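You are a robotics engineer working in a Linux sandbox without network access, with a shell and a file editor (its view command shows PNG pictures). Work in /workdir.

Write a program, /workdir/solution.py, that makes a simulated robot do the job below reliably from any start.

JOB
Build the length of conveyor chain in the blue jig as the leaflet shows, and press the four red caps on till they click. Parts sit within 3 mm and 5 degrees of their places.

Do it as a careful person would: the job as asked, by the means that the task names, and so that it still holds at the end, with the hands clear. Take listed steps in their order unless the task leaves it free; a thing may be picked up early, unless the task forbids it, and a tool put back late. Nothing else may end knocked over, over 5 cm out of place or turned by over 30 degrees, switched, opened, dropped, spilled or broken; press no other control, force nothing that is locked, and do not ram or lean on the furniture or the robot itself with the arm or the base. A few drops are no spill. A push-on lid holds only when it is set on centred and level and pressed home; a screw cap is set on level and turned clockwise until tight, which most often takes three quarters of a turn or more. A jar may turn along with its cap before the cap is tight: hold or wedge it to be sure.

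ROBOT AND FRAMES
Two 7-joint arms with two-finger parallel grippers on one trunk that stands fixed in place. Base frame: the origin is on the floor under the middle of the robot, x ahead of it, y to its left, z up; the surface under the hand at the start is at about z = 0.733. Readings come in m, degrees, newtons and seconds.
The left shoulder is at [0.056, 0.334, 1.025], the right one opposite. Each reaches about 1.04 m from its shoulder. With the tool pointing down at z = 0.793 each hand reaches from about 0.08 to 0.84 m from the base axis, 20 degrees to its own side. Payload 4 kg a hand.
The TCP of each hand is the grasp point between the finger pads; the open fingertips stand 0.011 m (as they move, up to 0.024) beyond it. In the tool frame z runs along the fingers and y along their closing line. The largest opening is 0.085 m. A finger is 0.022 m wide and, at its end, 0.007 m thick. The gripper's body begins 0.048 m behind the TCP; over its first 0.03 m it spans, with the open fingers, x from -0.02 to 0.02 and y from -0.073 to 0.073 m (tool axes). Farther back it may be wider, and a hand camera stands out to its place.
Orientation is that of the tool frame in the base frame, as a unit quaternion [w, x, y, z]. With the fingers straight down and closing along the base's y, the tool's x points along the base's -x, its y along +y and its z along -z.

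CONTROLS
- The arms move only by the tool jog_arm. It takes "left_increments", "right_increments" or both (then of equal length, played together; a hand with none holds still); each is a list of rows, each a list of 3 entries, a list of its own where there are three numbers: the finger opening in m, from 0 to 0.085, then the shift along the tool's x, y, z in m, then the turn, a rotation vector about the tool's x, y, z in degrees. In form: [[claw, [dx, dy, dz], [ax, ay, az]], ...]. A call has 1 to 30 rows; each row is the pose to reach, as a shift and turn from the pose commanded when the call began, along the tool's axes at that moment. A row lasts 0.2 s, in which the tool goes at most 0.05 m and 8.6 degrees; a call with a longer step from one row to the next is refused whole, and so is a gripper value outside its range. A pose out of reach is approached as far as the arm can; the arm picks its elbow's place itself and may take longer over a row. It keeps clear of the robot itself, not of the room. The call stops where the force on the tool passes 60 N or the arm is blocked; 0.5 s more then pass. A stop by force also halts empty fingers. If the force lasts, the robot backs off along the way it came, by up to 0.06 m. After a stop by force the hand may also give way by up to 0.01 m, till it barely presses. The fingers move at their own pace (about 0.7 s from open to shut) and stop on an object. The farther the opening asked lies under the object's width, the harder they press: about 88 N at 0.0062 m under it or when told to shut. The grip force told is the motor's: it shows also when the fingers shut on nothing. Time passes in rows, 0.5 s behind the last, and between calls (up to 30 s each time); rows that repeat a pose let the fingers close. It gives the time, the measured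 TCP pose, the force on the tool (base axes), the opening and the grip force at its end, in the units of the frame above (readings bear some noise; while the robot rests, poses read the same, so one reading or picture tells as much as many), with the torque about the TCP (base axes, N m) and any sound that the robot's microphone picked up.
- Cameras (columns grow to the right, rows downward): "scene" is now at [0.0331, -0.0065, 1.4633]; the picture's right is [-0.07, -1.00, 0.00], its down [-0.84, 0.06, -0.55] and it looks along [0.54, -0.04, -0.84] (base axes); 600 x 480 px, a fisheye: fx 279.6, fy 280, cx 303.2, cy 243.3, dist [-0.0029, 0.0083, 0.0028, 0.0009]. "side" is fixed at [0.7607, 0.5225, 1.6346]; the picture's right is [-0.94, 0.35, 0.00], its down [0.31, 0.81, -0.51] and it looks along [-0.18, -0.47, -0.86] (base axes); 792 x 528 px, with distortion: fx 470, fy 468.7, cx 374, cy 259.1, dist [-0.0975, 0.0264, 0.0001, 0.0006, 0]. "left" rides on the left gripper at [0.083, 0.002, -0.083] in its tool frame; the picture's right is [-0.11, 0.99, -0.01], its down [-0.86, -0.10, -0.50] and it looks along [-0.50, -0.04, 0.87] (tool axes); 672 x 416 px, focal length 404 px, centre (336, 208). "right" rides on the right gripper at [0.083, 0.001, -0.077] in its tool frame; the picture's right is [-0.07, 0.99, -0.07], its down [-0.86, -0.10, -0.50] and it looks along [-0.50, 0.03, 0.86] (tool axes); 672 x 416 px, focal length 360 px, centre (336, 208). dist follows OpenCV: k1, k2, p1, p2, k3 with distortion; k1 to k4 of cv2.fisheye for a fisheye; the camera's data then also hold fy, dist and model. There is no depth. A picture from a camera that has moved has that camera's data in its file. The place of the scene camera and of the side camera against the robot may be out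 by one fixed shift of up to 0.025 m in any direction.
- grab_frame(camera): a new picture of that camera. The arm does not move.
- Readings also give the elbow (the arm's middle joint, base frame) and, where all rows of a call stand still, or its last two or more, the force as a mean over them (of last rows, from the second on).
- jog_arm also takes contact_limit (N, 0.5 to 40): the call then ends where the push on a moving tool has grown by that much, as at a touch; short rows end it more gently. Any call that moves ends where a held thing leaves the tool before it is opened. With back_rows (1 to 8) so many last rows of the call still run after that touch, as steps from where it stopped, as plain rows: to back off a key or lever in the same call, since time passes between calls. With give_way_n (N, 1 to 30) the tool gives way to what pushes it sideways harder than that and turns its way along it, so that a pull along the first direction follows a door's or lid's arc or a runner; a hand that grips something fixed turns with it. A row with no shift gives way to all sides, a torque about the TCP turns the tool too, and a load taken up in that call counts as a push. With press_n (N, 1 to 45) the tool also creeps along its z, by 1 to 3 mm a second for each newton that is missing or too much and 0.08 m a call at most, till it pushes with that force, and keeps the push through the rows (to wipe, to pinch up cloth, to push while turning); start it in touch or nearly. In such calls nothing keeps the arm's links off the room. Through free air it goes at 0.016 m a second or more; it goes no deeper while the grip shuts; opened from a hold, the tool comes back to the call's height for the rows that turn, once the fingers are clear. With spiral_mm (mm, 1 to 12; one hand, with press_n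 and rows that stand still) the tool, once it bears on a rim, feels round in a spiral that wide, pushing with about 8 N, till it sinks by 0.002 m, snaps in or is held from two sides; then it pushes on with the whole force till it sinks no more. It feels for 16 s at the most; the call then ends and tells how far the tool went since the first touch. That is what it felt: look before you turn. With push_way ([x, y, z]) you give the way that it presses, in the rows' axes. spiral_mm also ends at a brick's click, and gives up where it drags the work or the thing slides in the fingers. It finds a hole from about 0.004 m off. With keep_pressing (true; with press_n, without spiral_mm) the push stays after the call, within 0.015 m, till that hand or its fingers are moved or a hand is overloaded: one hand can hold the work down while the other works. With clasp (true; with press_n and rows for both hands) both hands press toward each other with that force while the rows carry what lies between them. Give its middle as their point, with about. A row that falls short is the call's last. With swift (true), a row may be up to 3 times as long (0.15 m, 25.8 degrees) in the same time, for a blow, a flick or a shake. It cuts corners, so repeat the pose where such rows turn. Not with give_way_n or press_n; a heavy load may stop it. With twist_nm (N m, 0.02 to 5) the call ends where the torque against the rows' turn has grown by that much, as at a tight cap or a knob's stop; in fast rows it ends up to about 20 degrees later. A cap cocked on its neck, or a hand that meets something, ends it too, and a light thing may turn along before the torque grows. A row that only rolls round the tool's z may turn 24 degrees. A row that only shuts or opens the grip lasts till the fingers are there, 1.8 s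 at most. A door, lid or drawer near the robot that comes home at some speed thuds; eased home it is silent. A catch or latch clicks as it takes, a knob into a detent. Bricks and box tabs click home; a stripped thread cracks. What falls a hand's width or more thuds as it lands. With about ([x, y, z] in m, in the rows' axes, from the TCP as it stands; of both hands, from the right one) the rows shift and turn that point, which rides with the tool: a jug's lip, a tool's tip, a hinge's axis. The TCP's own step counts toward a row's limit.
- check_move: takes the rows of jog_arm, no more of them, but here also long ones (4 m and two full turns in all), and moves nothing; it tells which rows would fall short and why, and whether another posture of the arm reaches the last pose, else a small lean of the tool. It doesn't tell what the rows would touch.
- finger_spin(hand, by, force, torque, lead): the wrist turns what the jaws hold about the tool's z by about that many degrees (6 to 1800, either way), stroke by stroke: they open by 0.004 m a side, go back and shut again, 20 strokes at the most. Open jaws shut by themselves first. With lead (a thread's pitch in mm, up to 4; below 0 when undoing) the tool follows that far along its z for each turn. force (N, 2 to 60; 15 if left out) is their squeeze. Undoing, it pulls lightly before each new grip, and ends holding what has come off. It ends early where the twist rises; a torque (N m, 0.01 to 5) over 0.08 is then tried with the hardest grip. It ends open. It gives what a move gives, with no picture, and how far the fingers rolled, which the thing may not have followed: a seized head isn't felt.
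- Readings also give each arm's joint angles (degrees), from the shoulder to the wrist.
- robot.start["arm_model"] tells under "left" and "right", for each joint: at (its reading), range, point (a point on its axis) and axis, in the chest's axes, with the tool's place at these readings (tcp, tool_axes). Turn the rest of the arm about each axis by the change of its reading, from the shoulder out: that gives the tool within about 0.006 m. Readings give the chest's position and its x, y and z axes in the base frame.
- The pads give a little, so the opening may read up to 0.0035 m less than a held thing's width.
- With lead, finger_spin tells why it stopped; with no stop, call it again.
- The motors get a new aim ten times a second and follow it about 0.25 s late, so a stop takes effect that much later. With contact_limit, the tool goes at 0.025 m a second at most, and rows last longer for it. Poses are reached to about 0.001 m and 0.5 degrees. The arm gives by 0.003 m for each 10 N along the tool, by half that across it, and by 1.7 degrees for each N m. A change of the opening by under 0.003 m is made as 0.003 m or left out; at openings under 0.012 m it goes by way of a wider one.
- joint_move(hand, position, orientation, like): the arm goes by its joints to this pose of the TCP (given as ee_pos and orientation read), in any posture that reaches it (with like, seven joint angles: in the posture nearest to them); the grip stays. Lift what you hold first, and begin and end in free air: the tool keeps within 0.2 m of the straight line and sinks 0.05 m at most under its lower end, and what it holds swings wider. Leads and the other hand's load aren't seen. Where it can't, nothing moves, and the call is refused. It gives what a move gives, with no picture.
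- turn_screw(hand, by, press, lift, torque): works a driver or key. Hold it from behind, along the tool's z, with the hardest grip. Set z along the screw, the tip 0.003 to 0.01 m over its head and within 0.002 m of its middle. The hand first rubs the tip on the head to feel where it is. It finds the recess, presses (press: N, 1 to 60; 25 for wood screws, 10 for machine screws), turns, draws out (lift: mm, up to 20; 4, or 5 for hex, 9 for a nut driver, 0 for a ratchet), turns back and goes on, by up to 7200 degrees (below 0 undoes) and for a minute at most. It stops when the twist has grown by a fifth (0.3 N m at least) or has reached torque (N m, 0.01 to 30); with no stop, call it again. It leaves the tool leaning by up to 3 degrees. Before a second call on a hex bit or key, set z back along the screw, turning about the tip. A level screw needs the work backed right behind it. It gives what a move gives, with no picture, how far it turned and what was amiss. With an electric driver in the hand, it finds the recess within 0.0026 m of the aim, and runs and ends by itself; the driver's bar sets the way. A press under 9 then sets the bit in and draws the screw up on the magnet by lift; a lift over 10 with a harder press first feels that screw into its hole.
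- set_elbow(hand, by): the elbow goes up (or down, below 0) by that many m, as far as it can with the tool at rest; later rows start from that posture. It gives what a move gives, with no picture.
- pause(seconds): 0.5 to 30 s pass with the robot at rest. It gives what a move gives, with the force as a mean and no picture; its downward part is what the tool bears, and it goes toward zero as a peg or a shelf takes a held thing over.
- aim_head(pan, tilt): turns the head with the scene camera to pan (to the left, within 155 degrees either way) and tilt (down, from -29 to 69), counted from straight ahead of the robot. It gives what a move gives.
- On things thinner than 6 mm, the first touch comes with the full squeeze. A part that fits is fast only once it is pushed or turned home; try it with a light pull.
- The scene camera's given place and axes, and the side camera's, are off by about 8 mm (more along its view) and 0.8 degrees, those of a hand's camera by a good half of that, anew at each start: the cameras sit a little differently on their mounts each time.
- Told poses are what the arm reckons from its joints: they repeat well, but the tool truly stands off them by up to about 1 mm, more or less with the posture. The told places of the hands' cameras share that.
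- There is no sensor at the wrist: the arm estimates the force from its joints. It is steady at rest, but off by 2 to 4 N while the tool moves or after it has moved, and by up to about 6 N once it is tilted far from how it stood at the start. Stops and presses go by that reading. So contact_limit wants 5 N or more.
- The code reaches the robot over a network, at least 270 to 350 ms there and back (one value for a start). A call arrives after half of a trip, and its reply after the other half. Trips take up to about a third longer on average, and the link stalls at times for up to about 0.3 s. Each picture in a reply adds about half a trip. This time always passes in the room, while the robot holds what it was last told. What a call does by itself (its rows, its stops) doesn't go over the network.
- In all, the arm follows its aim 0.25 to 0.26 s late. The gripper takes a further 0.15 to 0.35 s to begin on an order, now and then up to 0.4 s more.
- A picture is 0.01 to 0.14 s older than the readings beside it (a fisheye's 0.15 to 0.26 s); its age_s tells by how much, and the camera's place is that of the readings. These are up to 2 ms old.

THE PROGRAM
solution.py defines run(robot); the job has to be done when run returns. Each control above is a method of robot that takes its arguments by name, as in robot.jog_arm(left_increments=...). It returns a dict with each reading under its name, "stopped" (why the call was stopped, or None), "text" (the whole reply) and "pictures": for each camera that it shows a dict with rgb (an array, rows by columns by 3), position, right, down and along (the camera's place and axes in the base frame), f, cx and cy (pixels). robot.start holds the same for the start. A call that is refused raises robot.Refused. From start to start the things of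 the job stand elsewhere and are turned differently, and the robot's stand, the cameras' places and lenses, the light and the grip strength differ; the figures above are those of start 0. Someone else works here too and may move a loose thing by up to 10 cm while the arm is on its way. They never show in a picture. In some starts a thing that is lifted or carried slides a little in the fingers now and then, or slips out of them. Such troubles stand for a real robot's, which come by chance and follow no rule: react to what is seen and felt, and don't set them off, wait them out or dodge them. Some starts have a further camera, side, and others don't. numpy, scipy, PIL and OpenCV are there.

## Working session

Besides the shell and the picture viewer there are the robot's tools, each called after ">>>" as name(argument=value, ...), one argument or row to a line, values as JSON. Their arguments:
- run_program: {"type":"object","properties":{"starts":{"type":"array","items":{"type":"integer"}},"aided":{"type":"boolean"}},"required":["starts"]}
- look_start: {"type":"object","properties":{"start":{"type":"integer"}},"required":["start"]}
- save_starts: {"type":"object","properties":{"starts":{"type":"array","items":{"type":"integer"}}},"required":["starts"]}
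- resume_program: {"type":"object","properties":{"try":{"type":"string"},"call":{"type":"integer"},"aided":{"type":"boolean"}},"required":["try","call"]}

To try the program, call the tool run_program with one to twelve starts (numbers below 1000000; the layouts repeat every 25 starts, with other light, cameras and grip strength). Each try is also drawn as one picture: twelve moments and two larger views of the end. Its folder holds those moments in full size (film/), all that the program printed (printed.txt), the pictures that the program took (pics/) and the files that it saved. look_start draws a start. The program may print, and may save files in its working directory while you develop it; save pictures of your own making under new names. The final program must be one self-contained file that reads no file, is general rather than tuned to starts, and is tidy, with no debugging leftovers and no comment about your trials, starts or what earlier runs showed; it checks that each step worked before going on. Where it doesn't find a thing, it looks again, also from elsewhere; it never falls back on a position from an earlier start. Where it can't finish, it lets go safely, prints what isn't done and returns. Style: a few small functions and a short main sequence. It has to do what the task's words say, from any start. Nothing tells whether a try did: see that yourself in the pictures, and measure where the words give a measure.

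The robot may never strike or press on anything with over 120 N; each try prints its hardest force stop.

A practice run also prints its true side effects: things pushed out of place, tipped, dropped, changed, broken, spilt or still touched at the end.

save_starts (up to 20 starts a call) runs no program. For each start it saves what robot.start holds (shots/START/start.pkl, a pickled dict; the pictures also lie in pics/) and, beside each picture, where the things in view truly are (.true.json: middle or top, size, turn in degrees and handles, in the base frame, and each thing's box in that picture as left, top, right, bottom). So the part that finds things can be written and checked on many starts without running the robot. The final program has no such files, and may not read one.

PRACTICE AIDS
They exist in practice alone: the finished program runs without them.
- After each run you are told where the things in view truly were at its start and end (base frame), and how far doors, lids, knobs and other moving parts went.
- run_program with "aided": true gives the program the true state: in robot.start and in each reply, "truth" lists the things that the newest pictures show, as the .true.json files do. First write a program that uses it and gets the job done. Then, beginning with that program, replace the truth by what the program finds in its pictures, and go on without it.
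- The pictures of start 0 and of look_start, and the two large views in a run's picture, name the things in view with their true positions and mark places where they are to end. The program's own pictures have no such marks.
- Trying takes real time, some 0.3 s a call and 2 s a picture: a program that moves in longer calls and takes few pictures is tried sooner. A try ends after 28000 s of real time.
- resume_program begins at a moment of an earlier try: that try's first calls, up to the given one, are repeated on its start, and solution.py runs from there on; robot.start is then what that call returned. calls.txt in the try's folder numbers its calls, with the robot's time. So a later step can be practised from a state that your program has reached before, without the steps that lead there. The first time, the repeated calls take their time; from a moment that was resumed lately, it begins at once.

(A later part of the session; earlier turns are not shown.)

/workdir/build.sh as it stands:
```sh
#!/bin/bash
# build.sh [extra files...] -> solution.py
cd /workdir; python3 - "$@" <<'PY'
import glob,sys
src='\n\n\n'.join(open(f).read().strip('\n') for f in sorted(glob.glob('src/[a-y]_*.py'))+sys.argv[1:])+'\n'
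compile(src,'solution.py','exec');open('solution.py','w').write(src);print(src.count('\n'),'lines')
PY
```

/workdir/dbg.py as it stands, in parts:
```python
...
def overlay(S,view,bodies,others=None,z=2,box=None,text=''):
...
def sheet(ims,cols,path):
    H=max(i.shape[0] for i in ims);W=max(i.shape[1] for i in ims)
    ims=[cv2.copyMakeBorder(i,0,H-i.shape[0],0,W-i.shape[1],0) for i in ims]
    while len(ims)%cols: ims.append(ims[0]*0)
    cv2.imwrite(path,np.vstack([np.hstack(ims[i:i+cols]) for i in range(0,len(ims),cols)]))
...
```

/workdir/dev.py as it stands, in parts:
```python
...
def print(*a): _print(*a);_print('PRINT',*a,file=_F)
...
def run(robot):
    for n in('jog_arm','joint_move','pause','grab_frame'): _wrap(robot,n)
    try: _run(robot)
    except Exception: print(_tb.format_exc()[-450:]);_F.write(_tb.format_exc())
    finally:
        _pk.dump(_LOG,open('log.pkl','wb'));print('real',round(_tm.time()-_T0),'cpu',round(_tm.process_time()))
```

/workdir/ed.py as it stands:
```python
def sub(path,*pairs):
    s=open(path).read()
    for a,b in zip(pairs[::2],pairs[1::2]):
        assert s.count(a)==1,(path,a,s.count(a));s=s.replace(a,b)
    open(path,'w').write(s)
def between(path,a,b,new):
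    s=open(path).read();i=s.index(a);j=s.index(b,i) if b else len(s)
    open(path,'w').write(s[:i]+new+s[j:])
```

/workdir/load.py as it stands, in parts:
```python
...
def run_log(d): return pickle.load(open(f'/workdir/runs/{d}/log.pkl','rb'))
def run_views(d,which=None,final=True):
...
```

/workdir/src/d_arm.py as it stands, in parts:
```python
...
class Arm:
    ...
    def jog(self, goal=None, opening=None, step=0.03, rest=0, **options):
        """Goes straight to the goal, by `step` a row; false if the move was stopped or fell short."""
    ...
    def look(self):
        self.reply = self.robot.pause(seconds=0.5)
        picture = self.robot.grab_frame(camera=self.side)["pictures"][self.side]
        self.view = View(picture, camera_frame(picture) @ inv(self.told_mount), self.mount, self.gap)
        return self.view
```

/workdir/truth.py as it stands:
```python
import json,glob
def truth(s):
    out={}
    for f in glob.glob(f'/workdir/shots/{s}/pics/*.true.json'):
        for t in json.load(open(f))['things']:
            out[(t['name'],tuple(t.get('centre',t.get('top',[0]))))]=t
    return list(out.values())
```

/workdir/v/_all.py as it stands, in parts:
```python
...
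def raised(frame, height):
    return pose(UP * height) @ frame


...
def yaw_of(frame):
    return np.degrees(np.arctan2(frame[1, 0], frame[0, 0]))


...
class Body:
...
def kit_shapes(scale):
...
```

```bash
cd /workdir; awk '/kind=cap/{p=1} p' runs/010_start0/notes.txt | cut -c1-330 | head -60
```

```text
===== kind=cap number=3
  360 joi r 885.7 [0.6391, 0.1823, 0.8593] H75 L30 R-0 g85.3 F [-1.9, 1.3, -0.2]
  363 jog r 890.4 [0.6385, 0.1825, 0.8598] H75 L30 R-0 g31.2 F [-1.3, 0.5, -0.1]
  364 jog r 894.6 [0.6375, 0.1828, 0.7793] H75 L30 R0 g31.2 F [-0.8, 1.8, 1.1] contact_limit=10
  365 jog r 897.0 [0.6387, 0.1829, 0.7649] H75 L30 R-0 g31.2 F [-2.2, 1.3, 1.1] contact_limit=7
  366 jog r 899.1 [0.6385, 0.1829, 0.7648] H75 L30 R-0 g21.5 F [-2.3, 1.2, 1.2]
  367 jog r 901.5 [0.6379, 0.1829, 0.8591] H75 L30 R-0 g21.5 F [-1.8, 1.1, 0.6]
  368 joi r 904.4 [0.5679, 0.0874, 0.8593] H95 L30 R-0 g21.5 F [-1.4, 1.7, -0.7]
held d [-0.1, -0.0, -0.0] [0.1, -0.1, -0.0] v62 sup 0.86 108
seat jig [0.7, 0.3, 0.8] [-0.0, -0.02, 0.0] v62 sup 0.7 279
  371 jog r 908.1 [0.5683, 0.1088, 0.8343] H95 L30 R0 g21.5 F [-2.2, 1.7, 1.2]
  372 jog r 911.8 [0.5678, 0.1086, 0.8222] H95 L30 R0 g21.5 F [-1.5, 1.3, 1.0] contact_limit=6 stopped in row 14 (right hand): the force on the tool changed by as much as was asked; the commanded pose now lies on the row's line, as far along as the tool got
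short mm=[0.26, -0.03, 6.71]
short mm=[0.26, -0.03, 6.71]
  373 jog r 915.1 [0.5688, 0.108, 0.8147] H96 L31 R0 g21.5 F [-13.8, -11.8, 41.5] press_n=42 heard: snap
short mm=[1.26, -0.63, -0.79]
  374 jog r 917.4 [0.5684, 0.1076, 0.8147] H96 L31 R0 g30.0 F [-0.7, 1.9, 0.1]
  375 jog r 919.0 [0.5669, 0.1093, 0.823] H95 L30 R0 g30.0 F [-2.0, 1.0, -0.5]
  376 jog r 920.6 [0.5661, 0.0888, 0.83] H95 L29 R-0 g85.3 F [-1.4, 1.9, -0.3]
check d [-0.9, -0.4, 0.1] [0.0, 0.0, 0.0] v63 sup 0.99 111
===== kind=cap number=1
  379 joi r 926.6 [0.8496, -0.2042, 0.8605] H45 L30 R-0 g85.3 F [-1.2, 0.2, 1.1]
  382 jog r 931.5 [0.8493, -0.2035, 0.8597] H45 L30 R0 g30.5 F [-0.3, 0.9, 0.9]
  383 jog r 935.7 [0.8493, -0.204, 0.7798] H45 L30 R-0 g30.5 F [-0.6, 0.6, 0.5] contact_limit=10
  384 jog r 938.1 [0.8494, -0.204, 0.7648] H45 L30 R-0 g30.5 F [-1.9, 1.4, 0.1] contact_limit=7
  385 jog r 940.2 [0.8492, -0.204, 0.7646] H45 L30 R-0 g21.5 F [-2.0, 1.4, 0.2]
  386 jog r 942.6 [0.8491, -0.2039, 0.8597] H45 L30 R0 g21.5 F [-0.6, 0.1, 0.3]
  387 joi r 945.6 [0.5728, 0.0392, 0.8596] H95 L30 R-0 g21.3 F [-1.4, 0.9, 0.3]
held d [0.7, -0.1, 0.0] [0.0, -0.4, 0.0] v65 sup 0.81 108
seat jig [0.5, 0.4, 1.1] [-0.0, -0.02, -0.04] v65 sup 0.68 327
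  390 jog r 949.3 [0.5728, 0.0591, 0.8338] H95 L30 R-0 g21.3 F [-1.0, 0.5, 1.2]
  391 jog r 953.3 [0.5729, 0.0582, 0.8209] H95 L30 R-0 g21.3 F [-2.0, 0.8, 1.2] contact_limit=6 stopped in row 16 (right hand): the force on the tool changed by as much as was asked; the commanded pose now lies on the row's line, as far along as the tool got
short mm=[0.56, -0.87, 5.29]
short mm=[0.56, -0.87, 5.29]
  392 jog r 956.7 [0.5732, 0.058, 0.8152] H95 L31 R0 g21.3 F [-13.6, -11.3, 42.2] press_n=42 heard: snap
short mm=[0.86, -1.07, -0.41]
  393 jog r 958.9 [0.5727, 0.0573, 0.8153] H95 L30 R0 g30.0 F [-1.5, 1.2, 0.5]
  394 jog r 960.5 [0.5722, 0.0593, 0.8243] H95 L30 R0 g30.0 F [-0.9, 1.9, -0.4]
  395 jog r 962.6 [0.572, 0.0401, 0.8315] H95 L29 R-1 g85.3 F [-1.7, 1.0, -0.4]
check d [-0.9, -0.3, -0.1] [0.0, 0.0, 0.0] v66 sup 0.98 110
===== kind=cap number=-1
  398 joi r 968.7 [0.4658, -0.1483, 0.9241] H52 L11 R-9 g85.3 F [-1.4, 1.2, 0.5]
  399 joi r 972.0 [0.3598, -0.3298, 1.0194] H0 L-0 R-0 g85.3 F [-1.5, 1.5, -0.5]
  400 joi l 974.3 [0.5245, 0.3146, 0.9394] H0 L5 R-2 g85.3 F [-1.9, -1.3, -2.3]
  401 joi l 976.7 [0.6934, 0.2042, 0.8594] H-0 L10 R-0 g85.3 F [0.0, -0.1, -0.7]
  404 jog l 981.9 [0.6931, 0.2044, 0.8593] H-0 L10 R-0 g30.7 F [0.0, -0.4, -1.0]
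  405 jog l 986.1 [0.6939, 0.2046, 0.7793] H-0 L10 R-0 g30.7 F [-0.6, -1.0, 1.2] contact_limit=10
  406 jog l 988.5 [0.6934, 0.2045, 0.7637] H-0 L10 R-0 g30.7 F [-1.6, -0.8, 0.8] contact_limit=7
  407 jog l 991.0 [0.6937, 0.2047, 0.7643] H-0 L10 R-0 g22.0 F [-1.6, -1.0, 0.7]
  408 jog l 993.4 [0.6936, 0.2043, 0.8599] H-0 L10 R-0 g22.0 F [-0.5, 0.3, -1.8]
  409 joi l 996.1 [0.5558, 0.0148, 0.8598] H5 L10 R-0 g22.0 F [-0.9, 0.2, -0.9]
held d [0.1, -0.0, -0.0] [-0.3, -0.0, 0.0] v68 sup 0.75 104
seat jig [-0.0, 0.1, -0.1] [0.01, 0.01, 0.02] v68 sup 0.66 1068
  412 jog l 999.9 [0.5762, 0.015, 0.8327] H5 L10 R-0 g22.0 F [-1.4, -1.1, 0.2]
  413 jog l 1004.5 [0.5767, 0.0147, 0.8158] H5 L10 R-0 g22.0 F [-0.5, -1.4, 0.5] contact_limit=6 stopped in row 17 (left hand): the force on the tool changed by as much as was asked; the commanded pose now lies on the row's line, as far along as the tool got
short mm=[0.13, 0.08, 1.77]
short mm=[0.13, 0.08, 1.77]
  414 jog l 1007.9 [0.5772, 0.0139, 0.8147] H5 L10 R-0 g22.0 F [-13.4, 8.4, 43.2] press_n=42 heard: snap
short mm=[0.63, -0.72, 0.67]
  415 jog l 1010.1 [0.5766, 0.0138, 0.8148] H5 L10 R-0 g31.2 F [0.3, -0.9, -1.2]
```

```bash
cd /workdir; for s in 0 4; do grep -E "^(=====|held|seat|short|check|PRINT)|spiral" runs/010_start$s/notes.txt | sed -e 's/===== kind=//' -e 's/, /,/g' | awk '/number=/{printf "\n"} {printf "%s | ", substr($0,1,90)}' | grep -v cap; done
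```

```text
pin link number=2 | held d [-0.1,0.4,-0.0] [0.2,0.1,0.0] v12 sup 0.8 339 | seat jig [0.1,0.7,0.3] [0.01,0.06,0.01] v12 sup 0.73 1516 | short mm=[0.37,0.24,-0.03] | short mm=[0.37,0.24,-0.03] | check d [0.0,-0.3,0.5] [0.0,0.0,0.0] v13 sup 0.8 353 | 
pin link number=-2 | held d [-0.0,-0.0,-0.0] [0.2,0.1,0.2] v15 sup 0.71 357 | seat jig [0.1,-0.0,-0.1] [-0.01,0.01,0.03] v15 sup 0.83 1305 | short mm=[0.15,0.23,-0.28] | short mm=[0.15,0.23,-0.28] | check d [0.5,-0.3,0.1] [0.0,0.0,-0.0] v16 sup 0.83 398 | 
bush link number=0 | held d [0.1,-0.2,0.0] [-0.2,0.2,-0.0] v18 sup 0.73 374 | seat jig [0.0,0.2,-0.2] [-0.05,-0.0,0.04] v18 sup 0.79 1437 | short mm=[0.04,-0.22,0.17] | short mm=[0.04,-0.22,0.17] | check d [-0.5,0.2,-0.4] [0.0,0.0,-0.4] v19 sup 0.75 381 | 
bush link number=4 | held d [-0.0,0.2,-0.0] [-0.1,0.2,0.1] v21 sup 0.75 358 | seat jig [-0.1,0.5,0.5] [-0.03,-0.02,0.02] v21 sup 0.71 864 | short mm=[0.64,-0.15,-0.38] | short mm=[0.64,-0.15,-0.38] | check d [0.1,0.1,-0.4] [0.0,0.0,0.2] v22 sup 0.65 372 | 
bush link number=-4 | held d [0.1,-0.1,0.0] [0.0,0.2,0.3] v24 sup 0.75 358 | seat jig [-0.0,-0.2,0.5] [-0.02,0.01,-0.0] v24 sup 0.73 951 | short mm=[0.49,-0.23,-0.51] | short mm=[0.49,-0.23,-0.51] | check d [0.2,-0.7,0.3] [0.0,0.0,0.1] v25 sup 0.66 373 | 
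roller number=5 | held d [-0.2,0.3,-0.0] [0.1,-0.7,-0.0] v27 sup 0.69 172 | seat jig [-0.3,0.5,0.5] [-0.0,-0.01,-0.0] v27 sup 0.79 482 | short mm=[0.07,-0.33,-0.33] | short mm=[0.07,-0.33,-0.33] | check d [0.1,-0.5,2.0] [0.0,0.0,0.0] v28 sup 0.81 158 | 
roller number=3 | PRINT the fingers missed the roller | PRINT the roller is no longer where it was | held d [-0.2,0.2,-0.0] [0.1,-0.1,0.0] v32 sup 0.65 165 | seat jig [-0.5,0.3,0.3] [-0.01,-0.01,-0.02] v32 sup 0.8 546 | short mm=[-0.06,-0.11,-0.3] | short mm=[-0.06,-0.11,-0.3] | check d [-0.0,0.2,1.0] [0.0,0.0,0.0] v33 sup 0.83 158 | 
roller number=1 | held d [-0.3,0.3,-0.0] [0.3,-0.4,-0.0] v35 sup 0.7 168 | seat jig [-0.0,0.3,0.0] [0.0,-0.0,0.05] v35 sup 0.82 511 | short mm=[-0.02,0.02,0.13] | short mm=[-0.02,0.02,0.13] | check d [0.7,0.3,1.5] [0.0,0.0,-0.0] v36 sup 0.9 158 | 
roller number=-1 | held d [0.2,0.0,-0.0] [-0.1,-0.3,0.0] v38 sup 0.65 174 | seat jig [0.2,0.4,0.1] [-0.01,-0.0,0.0] v38 sup 0.82 573 | short mm=[0.49,-0.49,-0.16] | short mm=[0.49,-0.49,-0.16] | check d [-0.1,-0.2,1.2] [0.0,0.0,0.0] v39 sup 0.84 157 | 
roller number=-3 | held d [0.4,0.5,0.0] [-0.1,0.1,0.0] v41 sup 0.77 147 | seat jig [-0.1,0.5,0.3] [0.0,0.0,-0.03] v41 sup 0.83 622 | short mm=[0.55,-0.08,-0.42] | short mm=[0.55,-0.08,-0.42] | check d [-0.8,-0.4,1.9] [0.0,0.0,0.0] v42 sup 0.81 157 | 
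roller number=-5 | held d [-0.0,-0.0,0.0] [0.0,0.5,0.0] v44 sup 0.63 170 | seat jig [0.0,0.5,0.1] [0.0,-0.0,-0.01] v44 sup 0.74 474 | short mm=[-0.09,0.28,-0.24] | short mm=[-0.09,0.28,-0.24] | check d [0.4,-0.5,0.4] [0.0,0.0,-0.0] v45 sup 0.71 158 | 
inner plate number=4 | held d [-0.4,-0.1,0.0] [-0.2,1.0,-0.1] v47 sup 0.76 240 | seat jig [0.6,-0.0,1.2] [-0.02,-0.03,-0.02] v47 sup 0.65 555 | short mm=[-0.02,0.06,-1.28] | short mm=[-0.02,0.06,-1.28] | check d [0.2,-0.2,0.3] [0.0,0.0,0.3] v48 sup 0.71 297 | 
inner plate number=0 | held d [-0.5,-0.1,0.0] [-0.2,1.3,-0.0] v50 sup 0.76 260 | seat jig [0.2,0.6,-0.5] [-0.01,-0.0,0.11] v50 sup 0.64 607 | short mm=[0.06,0.22,0.44] | short mm=[0.06,0.22,0.44] | check d [0.6,0.1,1.0] [0.0,0.0,-0.0] v51 sup 0.72 305 | 
inner plate number=-4 | held d [-0.3,0.1,0.0] [0.1,-1.0,0.1] v53 sup 0.83 239 | seat jig [-0.5,0.2,-1.2] [0.01,-0.02,-0.06] v53 sup 0.69 451 | short mm=[0.37,0.01,0.6] | short mm=[0.37,0.01,0.6] | check d [-0.4,0.2,1.3] [0.0,0.0,0.0] v54 sup 0.72 308 | 
outer plate number=2 | held d [-0.3,-0.1,0.0] [0.0,1.1,-0.2] v56 sup 0.78 213 | seat jig [0.0,-0.1,1.1] [0.01,-0.03,-0.15] v56 sup 0.6 500 | short mm=[-0.2,0.07,-0.93] | short mm=[-0.2,0.07,-0.93] | check d [0.4,0.4,-0.6] [0.0,0.0,0.2] v57 sup 0.89 224 | 
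outer plate number=-2 | held d [-0.3,-0.1,0.0] [-0.2,1.0,0.1] v59 sup 0.77 212 | seat jig [0.3,0.2,-0.1] [-0.02,-0.02,0.06] v59 sup 0.59 413 | short mm=[0.5,-0.32,-0.4] | short mm=[0.5,-0.32,-0.4] | check d [0.9,-0.2,1.1] [0.0,0.0,-0.0] v60 sup 0.78 240 | 

pin link number=2 | held d [-0.0,-0.4,0.0] [0.1,0.1,-0.0] v12 sup 0.66 326 | seat jig [0.1,0.1,-0.0] [-0.01,0.03,0.01] v12 sup 0.72 1062 | short mm=[0.65,-0.31,-0.0] | short mm=[0.65,-0.31,-0.0] | check d [-0.3,0.5,0.4] [0.0,0.0,0.0] v13 sup 0.82 395 | 
pin link number=-2 | held d [0.0,-0.4,-0.0] [-0.2,-0.0,-0.1] v15 sup 0.76 296 | seat jig [-0.1,-0.1,0.3] [-0.03,0.02,-0.05] v15 sup 0.72 1068 | short mm=[0.22,0.03,-0.41] | short mm=[0.22,0.03,-0.41] | check d [0.1,-0.4,0.1] [0.0,0.0,-0.0] v16 sup 0.88 355 | 
bush link number=0 | held d [-0.3,-0.3,0.0] [-0.4,0.3,0.2] v18 sup 0.69 334 | seat jig [0.2,-0.2,-0.2] [-0.03,0.09,0.02] v18 sup 0.68 1334 | short mm=[0.89,-0.29,0.32] | short mm=[0.89,-0.29,0.32] | check d [-0.2,0.1,0.4] [0.0,0.0,-0.2] v19 sup 0.61 353 | 
bush link number=4 | held d [-0.2,-0.5,0.0] [-0.3,0.3,0.2] v21 sup 0.7 330 | seat jig [0.6,0.1,-0.0] [-0.03,0.01,0.04] v21 sup 0.64 832 | short mm=[0.26,-0.46,0.23] | short mm=[0.26,-0.46,0.23] | check d [-0.3,0.1,0.2] [0.0,0.0,-0.1] v22 sup 0.64 372 | 
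bush link number=-4 | held d [-0.0,-0.1,0.0] [0.2,0.2,0.2] v24 sup 0.62 317 | seat jig [0.6,-0.6,0.2] [0.0,0.02,-0.01] v24 sup 0.77 886 | short mm=[0.17,-0.51,0.21] | short mm=[0.17,-0.51,0.21] | check d [-0.2,0.4,0.0] [0.0,0.0,0.5] v25 sup 0.65 382 | 
roller number=5 | held d [-0.4,0.1,0.0] [0.1,0.5,-0.0] v27 sup 0.64 158 | seat jig [0.2,0.2,0.1] [0.0,0.0,-0.01] v27 sup 0.77 523 | short mm=[0.56,-0.24,-0.06] | short mm=[0.56,-0.24,-0.06] | check d [0.2,0.2,-0.9] [0.0,0.0,-0.0] v28 sup 0.72 157 | 
roller number=3 | held d [-0.1,-0.4,0.0] [0.0,0.5,-0.0] v30 sup 0.53 147 | seat jig [0.1,0.1,0.1] [0.0,-0.0,0.02] v30 sup 0.73 490 | short mm=[-0.17,-0.69,-0.25] | short mm=[-0.17,-0.69,-0.25] | check d [-0.3,0.7,0.8] [0.0,0.0,-0.0] v31 sup 0.7 155 | 
roller number=1 | held d [-0.0,-0.3,0.0] [0.2,0.1,0.0] v33 sup 0.58 158 | seat jig [0.0,-0.1,-0.0] [0.0,-0.0,0.04] v33 sup 0.72 465 | short mm=[0.53,-0.5,0.11] | short mm=[0.53,-0.5,0.11] | check d [-0.1,0.5,-0.6] [0.0,0.0,-0.0] v34 sup 0.73 158 | 
roller number=-1 | held d [0.4,0.2,-0.0] [0.1,0.2,-0.0] v36 sup 0.6 151 | seat jig [0.4,-0.1,-0.1] [0.01,-0.0,-0.01] v36 sup 0.7 627 | short mm=[0.32,-0.29,0.19] | short mm=[0.32,-0.29,0.19] | check d [-0.1,0.2,3.3] [0.0,0.0,0.0] v37 sup 0.84 155 | 
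roller number=-3 | held d [-0.4,-0.2,0.0] [-0.3,0.2,-0.0] v39 sup 0.71 156 | seat jig [-0.0,0.0,0.6] [-0.01,0.02,0.02] v39 sup 0.83 524 | short mm=[0.19,0.24,-0.7] | short mm=[0.19,0.24,-0.7] | check d [-0.3,0.1,2.0] [0.0,0.0,-0.0] v40 sup 0.74 158 | 
roller number=-5 | held d [-0.3,-0.0,-0.0] [-0.1,0.1,-0.0] v42 sup 0.7 154 | seat jig [-0.3,-0.1,0.6] [0.0,0.02,0.03] v42 sup 0.74 458 | short mm=[0.55,0.13,-0.88] | short mm=[0.55,0.13,-0.88] | check d [-0.4,0.1,0.3] [0.0,0.0,-0.0] v43 sup 0.88 147 | 
inner plate number=4 | held d [0.3,0.0,-0.0] [0.0,-0.1,-0.0] v45 sup 0.78 161 | seat jig [-0.5,0.2,0.2] [0.01,-0.02,-0.02] v45 sup 0.74 436 | short mm=[-0.2,0.33,-0.62] | short mm=[-0.2,0.33,-0.62] | check d [0.3,0.0,0.3] [0.0,0.0,-0.4] v46 sup 0.78 299 | 
inner plate number=0 | held d [0.2,0.1,-0.0] [0.3,0.2,-0.0] v48 sup 0.76 175 | seat jig [0.0,0.1,0.2] [0.01,-0.0,-0.08] v48 sup 0.67 401 | short mm=[0.26,0.24,-0.69] | short mm=[0.26,0.24,-0.69] | check d [0.3,0.2,0.9] [0.0,0.0,0.1] v49 sup 0.72 290 | 
inner plate number=-4 | held d [-0.2,-0.1,0.0] [0.0,0.4,-0.0] v51 sup 0.8 149 | seat jig [-0.4,0.0,0.2] [0.02,0.03,0.05] v51 sup 0.68 413 | short mm=[0.08,-0.07,-0.98] | short mm=[0.08,-0.07,-0.98] | check d [-0.1,0.5,0.3] [0.0,0.0,0.1] v52 sup 0.78 283 | 
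outer plate number=2 | held d [0.0,0.0,0.0] [-0.1,-0.1,0.3] v54 sup 0.67 117 | seat jig [-0.4,0.2,0.4] [-0.0,-0.01,-0.0] v54 sup 0.61 485 | short mm=[0.07,0.34,-0.75] | short mm=[0.07,0.34,-0.75] | check d [0.2,0.4,-0.6] [0.0,0.0,-0.3] v55 sup 0.82 238 | 
outer plate number=-2 | held d [0.2,-0.7,0.0] [-0.2,0.3,0.9] v57 sup 0.74 154 | seat jig [-0.3,-0.1,0.1] [0.03,0.02,0.02] v57 sup 0.76 452 | short mm=[0.03,-0.07,-0.93] | short mm=[0.03,-0.07,-0.93] | check d [-0.3,0.6,0.2] [0.0,0.0,0.2] v58 sup 0.89 239 | 
```

View /workdir/runs/010_start0/film.png

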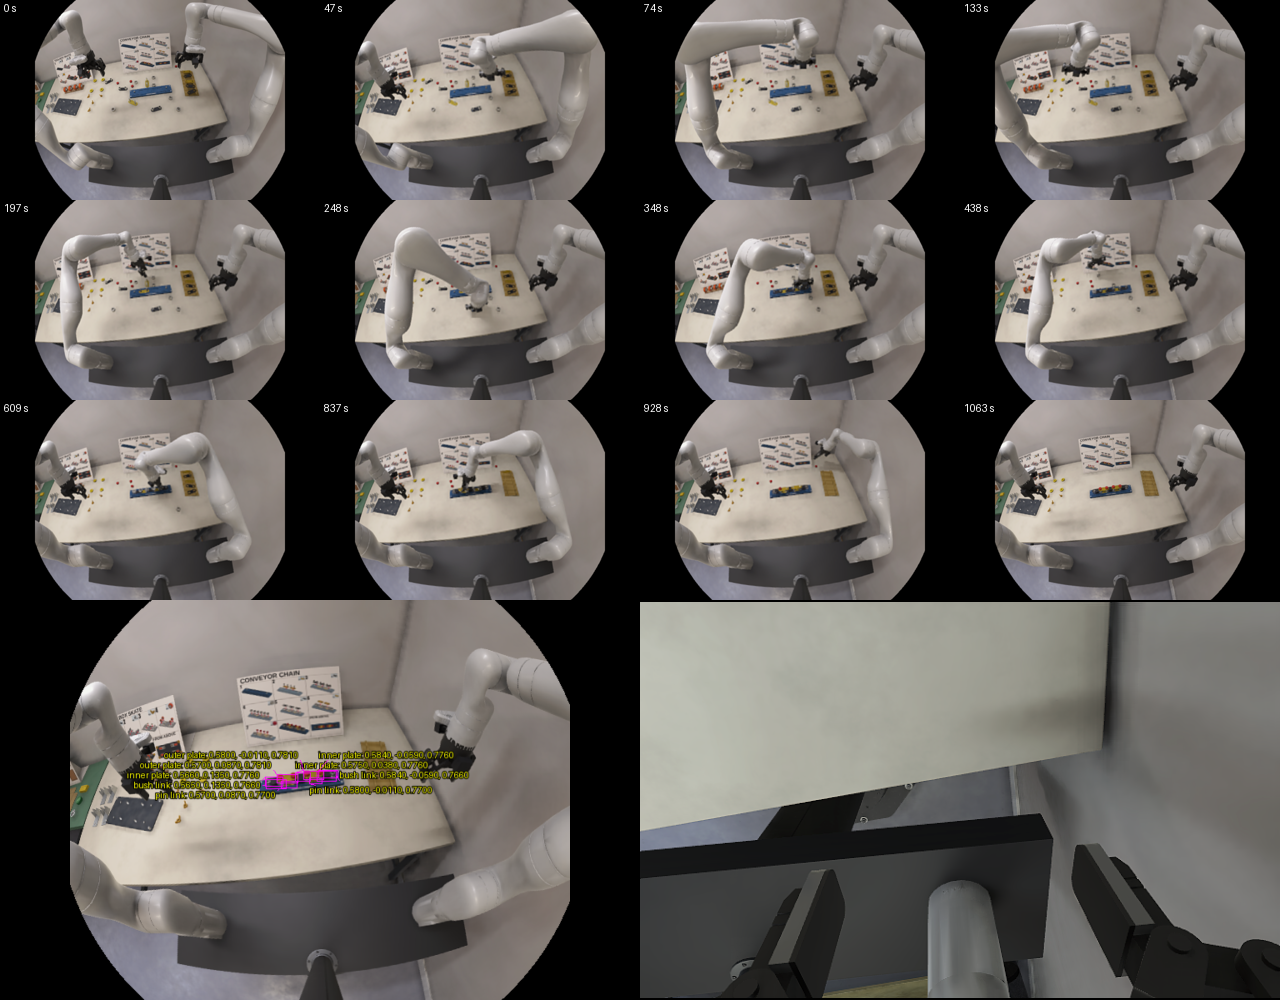

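```bash
cd /workdir; for s in 0 4; do awk '/kind=cap/{p=1} p' runs/010_start$s/notes.txt | grep -E "press_n|short|check|held|PRINT" | uniq | cut -c1-200; echo; done; awk '/kind=roller number=3/{p=1} p' runs/010_start0/notes.txt | cut -c1-200 | head -22; grep -h heard runs/010_start*/notes.txt | grep -v press_n
```

```text
held d [-0.1, -0.0, -0.0] [0.1, -0.1, -0.0] v62 sup 0.86 108
short mm=[0.26, -0.03, 6.71]
  373 jog r 915.1 [0.5688, 0.108, 0.8147] H96 L31 R0 g21.5 F [-13.8, -11.8, 41.5] press_n=42 heard: snap
short mm=[1.26, -0.63, -0.79]
check d [-0.9, -0.4, 0.1] [0.0, 0.0, 0.0] v63 sup 0.99 111
held d [0.7, -0.1, 0.0] [0.0, -0.4, 0.0] v65 sup 0.81 108
short mm=[0.56, -0.87, 5.29]
  392 jog r 956.7 [0.5732, 0.058, 0.8152] H95 L31 R0 g21.3 F [-13.6, -11.3, 42.2] press_n=42 heard: snap
short mm=[0.86, -1.07, -0.41]
check d [-0.9, -0.3, -0.1] [0.0, 0.0, 0.0] v66 sup 0.98 110
held d [0.1, -0.0, -0.0] [-0.3, -0.0, 0.0] v68 sup 0.75 104
short mm=[0.13, 0.08, 1.77]
  414 jog l 1007.9 [0.5772, 0.0139, 0.8147] H5 L10 R-0 g22.0 F [-13.4, 8.4, 43.2] press_n=42 heard: snap
short mm=[0.63, -0.72, 0.67]
check d [-1.0, -0.2, 0.7] [0.0, 0.0, 0.0] v69 sup 0.9 123
held d [0.0, 0.1, 0.0] [-0.2, -0.1, -0.0] v71 sup 0.64 104
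short mm=[0.36, -0.4, 1.37]
  433 jog l 1049.2 [0.5814, -0.0354, 0.8147] H20 L10 R0 g22.0 F [-13.5, 10.9, 41.5] press_n=42 heard: snap
short mm=[0.36, -0.7, 0.17]
check d [-0.4, -0.3, 1.7] [0.0, 0.0, 0.0] v72 sup 0.81 123
PRINT real 1153 cpu 83

held d [-0.6, -0.6, 0.0] [-0.4, 0.4, 0.0] v60 sup 0.73 99
short mm=[0.3, 0.21, 1.32]
  364 jog r 937.9 [0.5737, 0.0884, 0.798] H-43 L20 R0 g22.3 F [-12.1, -10.6, 40.2] press_n=42 heard: snap
short mm=[1.7, 1.11, -7.08]
check d [0.4, -1.2, 1.4] [0.0, 0.0, -0.0] v61 sup 0.77 122
held d [-0.2, -0.3, 0.0] [-0.4, 0.2, -0.0] v63 sup 0.74 101
short mm=[0.05, 0.23, 1.67]
  383 jog r 983.5 [0.576, 0.0375, 0.7979] H-27 L20 R-1 g22.0 F [-12.7, -10.0, 40.9] press_n=42 heard: snap
short mm=[0.95, -0.37, -6.33]
check d [-0.3, 0.0, 0.7] [0.0, 0.0, -0.0] v64 sup 0.83 121
held d [-0.3, -0.5, 0.0] [-0.4, 0.3, 0.0] v66 sup 0.8 99
short mm=[0.44, 0.44, 1.45]
  402 jog r 1028.2 [0.576, -0.0103, 0.7983] H-27 L30 R-0 g22.0 F [-9.7, -7.8, 41.6] press_n=42 heard: snap
short mm=[0.74, 0.34, -6.45]
check d [0.5, -0.1, 0.3] [0.0, 0.0, -0.0] v67 sup 0.97 84
held d [-0.1, -0.5, 0.0] [-0.3, 0.3, -0.0] v69 sup 0.78 100
short mm=[0.72, 0.54, 1.16]
  421 jog r 1070.5 [0.5814, -0.0611, 0.798] H-27 L20 R-0 g21.6 F [-11.9, -7.3, 41.5] press_n=42 heard: snap
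short mm=[1.52, -0.06, -7.14]
check d [-0.3, 0.1, 0.7] [0.0, 0.0, 0.0] v70 sup 0.82 121
PRINT real 1158 cpu 68

===== kind=roller number=3
  159 joi l 403.5 [0.6777, 0.1584, 0.8554] H90 L10 R-0 g84.8 F [-0.7, -0.4, -1.0]
  162 jog l 408.6 [0.6776, 0.1567, 0.8559] H90 L10 R-0 g39.3 F [0.2, -0.2, -0.4]
  163 jog l 412.8 [0.6782, 0.1572, 0.7759] H90 L10 R-0 g38.7 F [1.2, -0.1, -0.8] contact_limit=10
  164 jog l 415.2 [0.6782, 0.1573, 0.7611] H90 L10 R-0 g38.7 F [-0.7, -0.1, -1.0] contact_limit=7
  165 jog l 416.8 [0.6782, 0.1573, 0.7611] H90 L10 R-0 g22.7 F [-0.9, 0.2, -1.0]
PRINT the fingers missed the roller
  166 jog l 418.2 [0.6782, 0.1573, 0.7611] H90 L10 R-0 g32.0 F [-0.7, 0.0, -0.9]
  167 jog l 421.0 [0.6775, 0.1571, 0.8528] H90 L10 R-0 g32.0 F [-0.4, -0.1, -1.6]
  168 jog l 426.1 [0.6774, 0.1571, 0.8526] H90 L10 R-0 g85.3 F [-0.5, -0.1, -1.5]
  169 joi l 427.2 [0.6774, 0.1569, 0.8562] H90 L10 R-0 g85.3 F [-0.7, 0.3, -1.9]
PRINT the roller is no longer where it was
  172 jog l 430.4 [0.6774, 0.1569, 0.856] H90 L10 R-0 g85.3 F [-0.6, 0.4, -2.0]
  173 jog l 431.4 [0.6774, 0.1569, 0.856] H90 L10 R-0 g85.3 F [-0.6, 0.3, -1.9]
  174 joi l 438.5 [0.7532, 0.1388, 0.857] H30 L20 R0 g85.3 F [-2.8, -1.5, -0.6]
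  177 jog l 442.9 [0.7532, 0.14, 0.8569] H30 L20 R0 g39.5 F [-3.1, -2.1, -0.3]
  178 jog l 447.2 [0.7532, 0.1395, 0.7766] H30 L20 R0 g39.5 F [-0.6, -0.3, -0.8] contact_limit=10
  179 jog l 449.6 [0.753, 0.1394, 0.762] H30 L20 R0 g39.5 F [0.5, 0.9, -0.6] contact_limit=7
  180 jog l 451.8 [0.7529, 0.1394, 0.7624] H30 L20 R0 g30.0 F [0.5, 1.0, -0.7]
  181 jog l 454.1 [0.7528, 0.1398, 0.8575] H30 L20 R0 g30.0 F [0.5, -1.0, -2.7]
  182 joi l 457.8 [0.5671, 0.0895, 0.8572] H65 L20 R-0 g30.0 F [-1.0, -0.8, -2.7]
held d [-0.2, 0.2, -0.0] [0.1, -0.1, 0.0] v32 sup 0.65 165
```

```bash
cd /workdir; cat > show.py <<'E'
# show.py run n1 n2 ... : views with the noted bodies
from load import *
d=sys.argv[1];which=[int(a) for a in sys.argv[2:] if a.lstrip('-').isdigit()];plain='plain' in sys.argv
L=run_log(d);n=sum(e['t']=='view' for e in L);which=[w%n for w in which]
V,cal=run_views(d,which);sh=kit_shapes(cal['scale']) if cal else None;ims=[]
for v in V:
    B=[];tag=''
    for e in L:
        if e['t']=='note' and e['no']==v.no:
            v.tool=e['tool'];B=[Body(k,sh[k],f) for k,f in e['bodies'] if k in sh];tag=e['tag']
    ims.append(dbg.overlay(S,v,[] if plain else B,z=1 if len(which)>2 else 2,text=f'{v.no} {v.side} {tag}'))
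dbg.sheet(ims,2 if len(which)>2 else 1,'v/show.png')
E
python3 show.py 010_start0 26 29 30 -1
```

```text
(no output)
```

View /workdir/v/show.png

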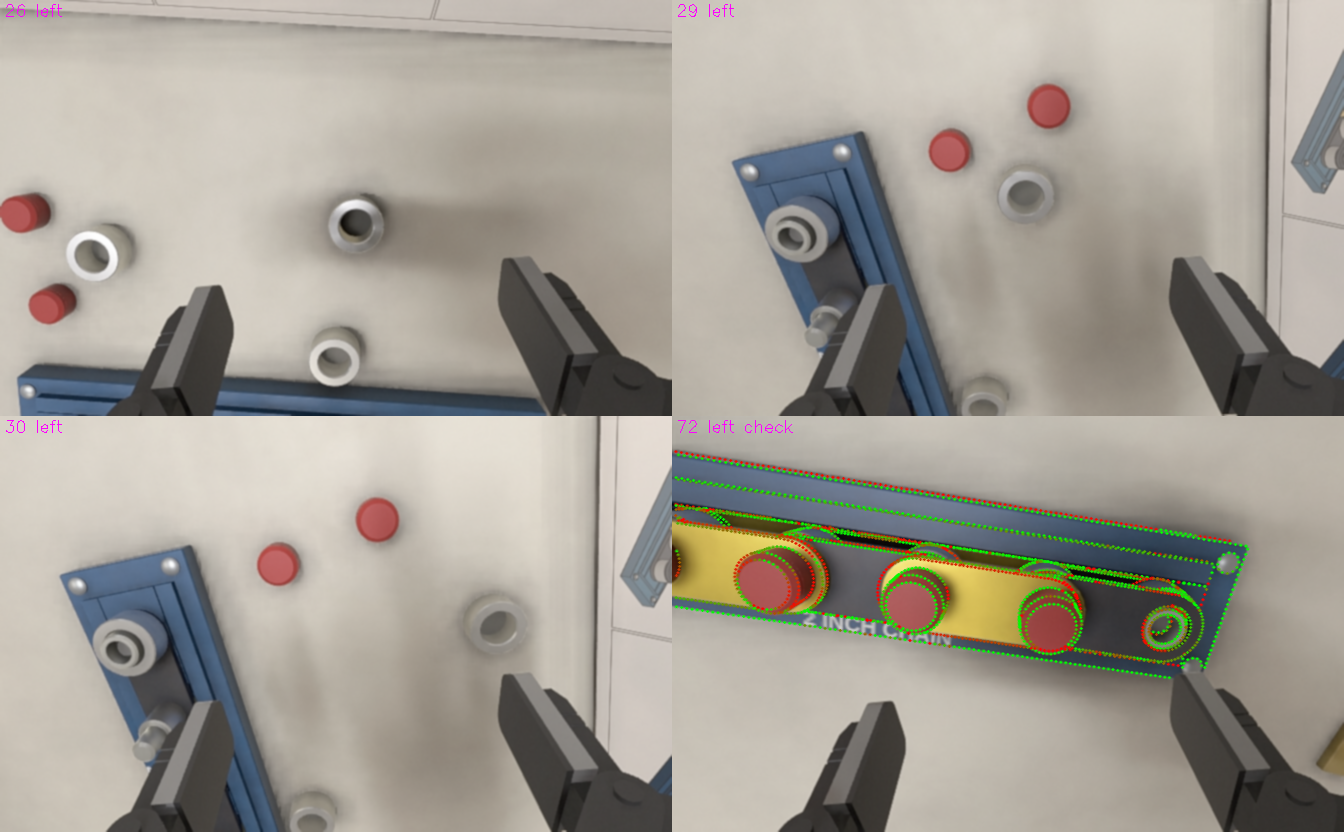

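```bash
cd /workdir; awk '/kind=cap/{p=1} p' runs/010_start4/notes.txt | cut -c1-150 | head -21; python3 -c "
from load import *
for d in ('010_start0','010_start4'):
    c=[e for e in run_log(d) if e['t']=='cal'][0];print(c['jig'][:3,3],yaw_of(c['jig']),c['scale'])
"; python3 show.py 010_start4 59 60 61 -1
```

```text
===== kind=cap number=3
  351 joi r 907.2 [0.4896, 0.0008, 0.8483] H-60 L20 R-0 g85.1 F [1.3, 0.0, -1.1]
  354 jog r 912.6 [0.49, 0.0013, 0.8484] H-60 L20 R0 g31.7 F [-0.3, 0.0, -1.2]
  355 jog r 916.8 [0.4907, 0.0009, 0.7687] H-60 L20 R0 g31.7 F [-0.7, 0.4, -0.2] contact_limit=10
  356 jog r 919.2 [0.4909, 0.0014, 0.7536] H-60 L20 R0 g31.7 F [-0.7, 0.4, 1.0] contact_limit=7
  357 jog r 920.9 [0.491, 0.0016, 0.754] H-60 L20 R0 g21.6 F [-0.9, 0.2, 3.4]
  358 jog r 923.5 [0.4901, 0.0011, 0.8489] H-60 L20 R0 g21.6 F [-1.1, -0.5, -1.1]
  359 joi r 925.6 [0.553, 0.0869, 0.8493] H-43 L20 R0 g21.6 F [1.0, 0.0, 1.1]
held d [-0.6, -0.6, 0.0] [-0.4, 0.4, 0.0] v60 sup 0.73 99
seat jig [-0.3, 0.1, 0.5] [-0.0, 0.01, -0.01] v60 sup 0.64 469
  362 jog r 929.8 [0.5721, 0.0868, 0.8233] H-42 L20 R0 g21.6 F [-1.2, 1.5, 0.5]
  363 jog r 934.4 [0.5723, 0.0875, 0.8064] H-42 L20 R0 g21.6 F [-1.4, 0.0, 4.7] contact_limit=6
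short mm=[0.3, 0.21, 1.32]
short mm=[0.3, 0.21, 1.32]
  364 jog r 937.9 [0.5737, 0.0884, 0.798] H-43 L20 R0 g22.3 F [-12.1, -10.6, 40.2] press_n=42 heard: snap
short mm=[1.7, 1.11, -7.08]
  365 jog r 940.3 [0.5734, 0.0881, 0.7979] H-43 L20 R0 g31.1 F [-0.6, -1.3, 0.4]
  366 jog r 942.2 [0.5725, 0.0864, 0.8128] H-42 L19 R0 g31.1 F [-0.8, 0.2, 0.5]
  367 jog r 943.9 [0.5514, 0.0854, 0.8201] H-42 L19 R0 g84.8 F [-0.7, -1.2, 0.0]
check d [0.4, -1.2, 1.4] [0.0, 0.0, -0.0] v61 sup 0.77 122
===== kind=cap number=1
[0.57466485 0.03859266 0.73288522] 95.30136616352901 0.9580925983499592
[0.57829725 0.01151209 0.72138697] 92.77021058531791 0.9732174418367942
```

View /workdir/v/show.png

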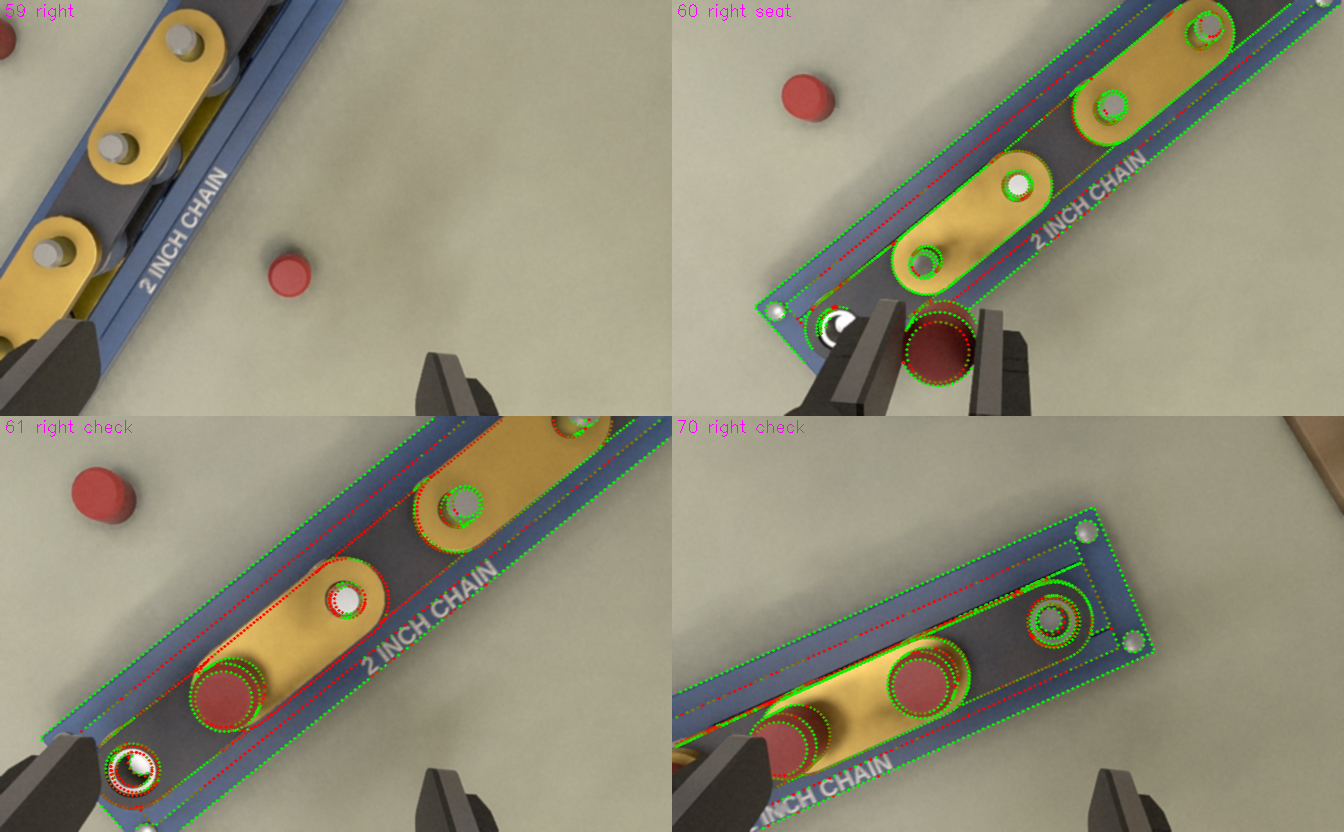

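```bash
cd /workdir
python3 - <<'E'
from ed import *
sub('dev.py',"    except Exception: print(_tb.format_exc()[-450:]);_F.write(_tb.format_exc())\n","""    except Exception:
        print(_tb.format_exc()[-120:]);_F.write(_tb.format_exc())
        w=_W[0];w.arm.look();w.arm.jog(raised(w.arm.aim,0.06));w.arm.look()
""")
E
./build.sh dev.py
```

```text
1088 lines
```

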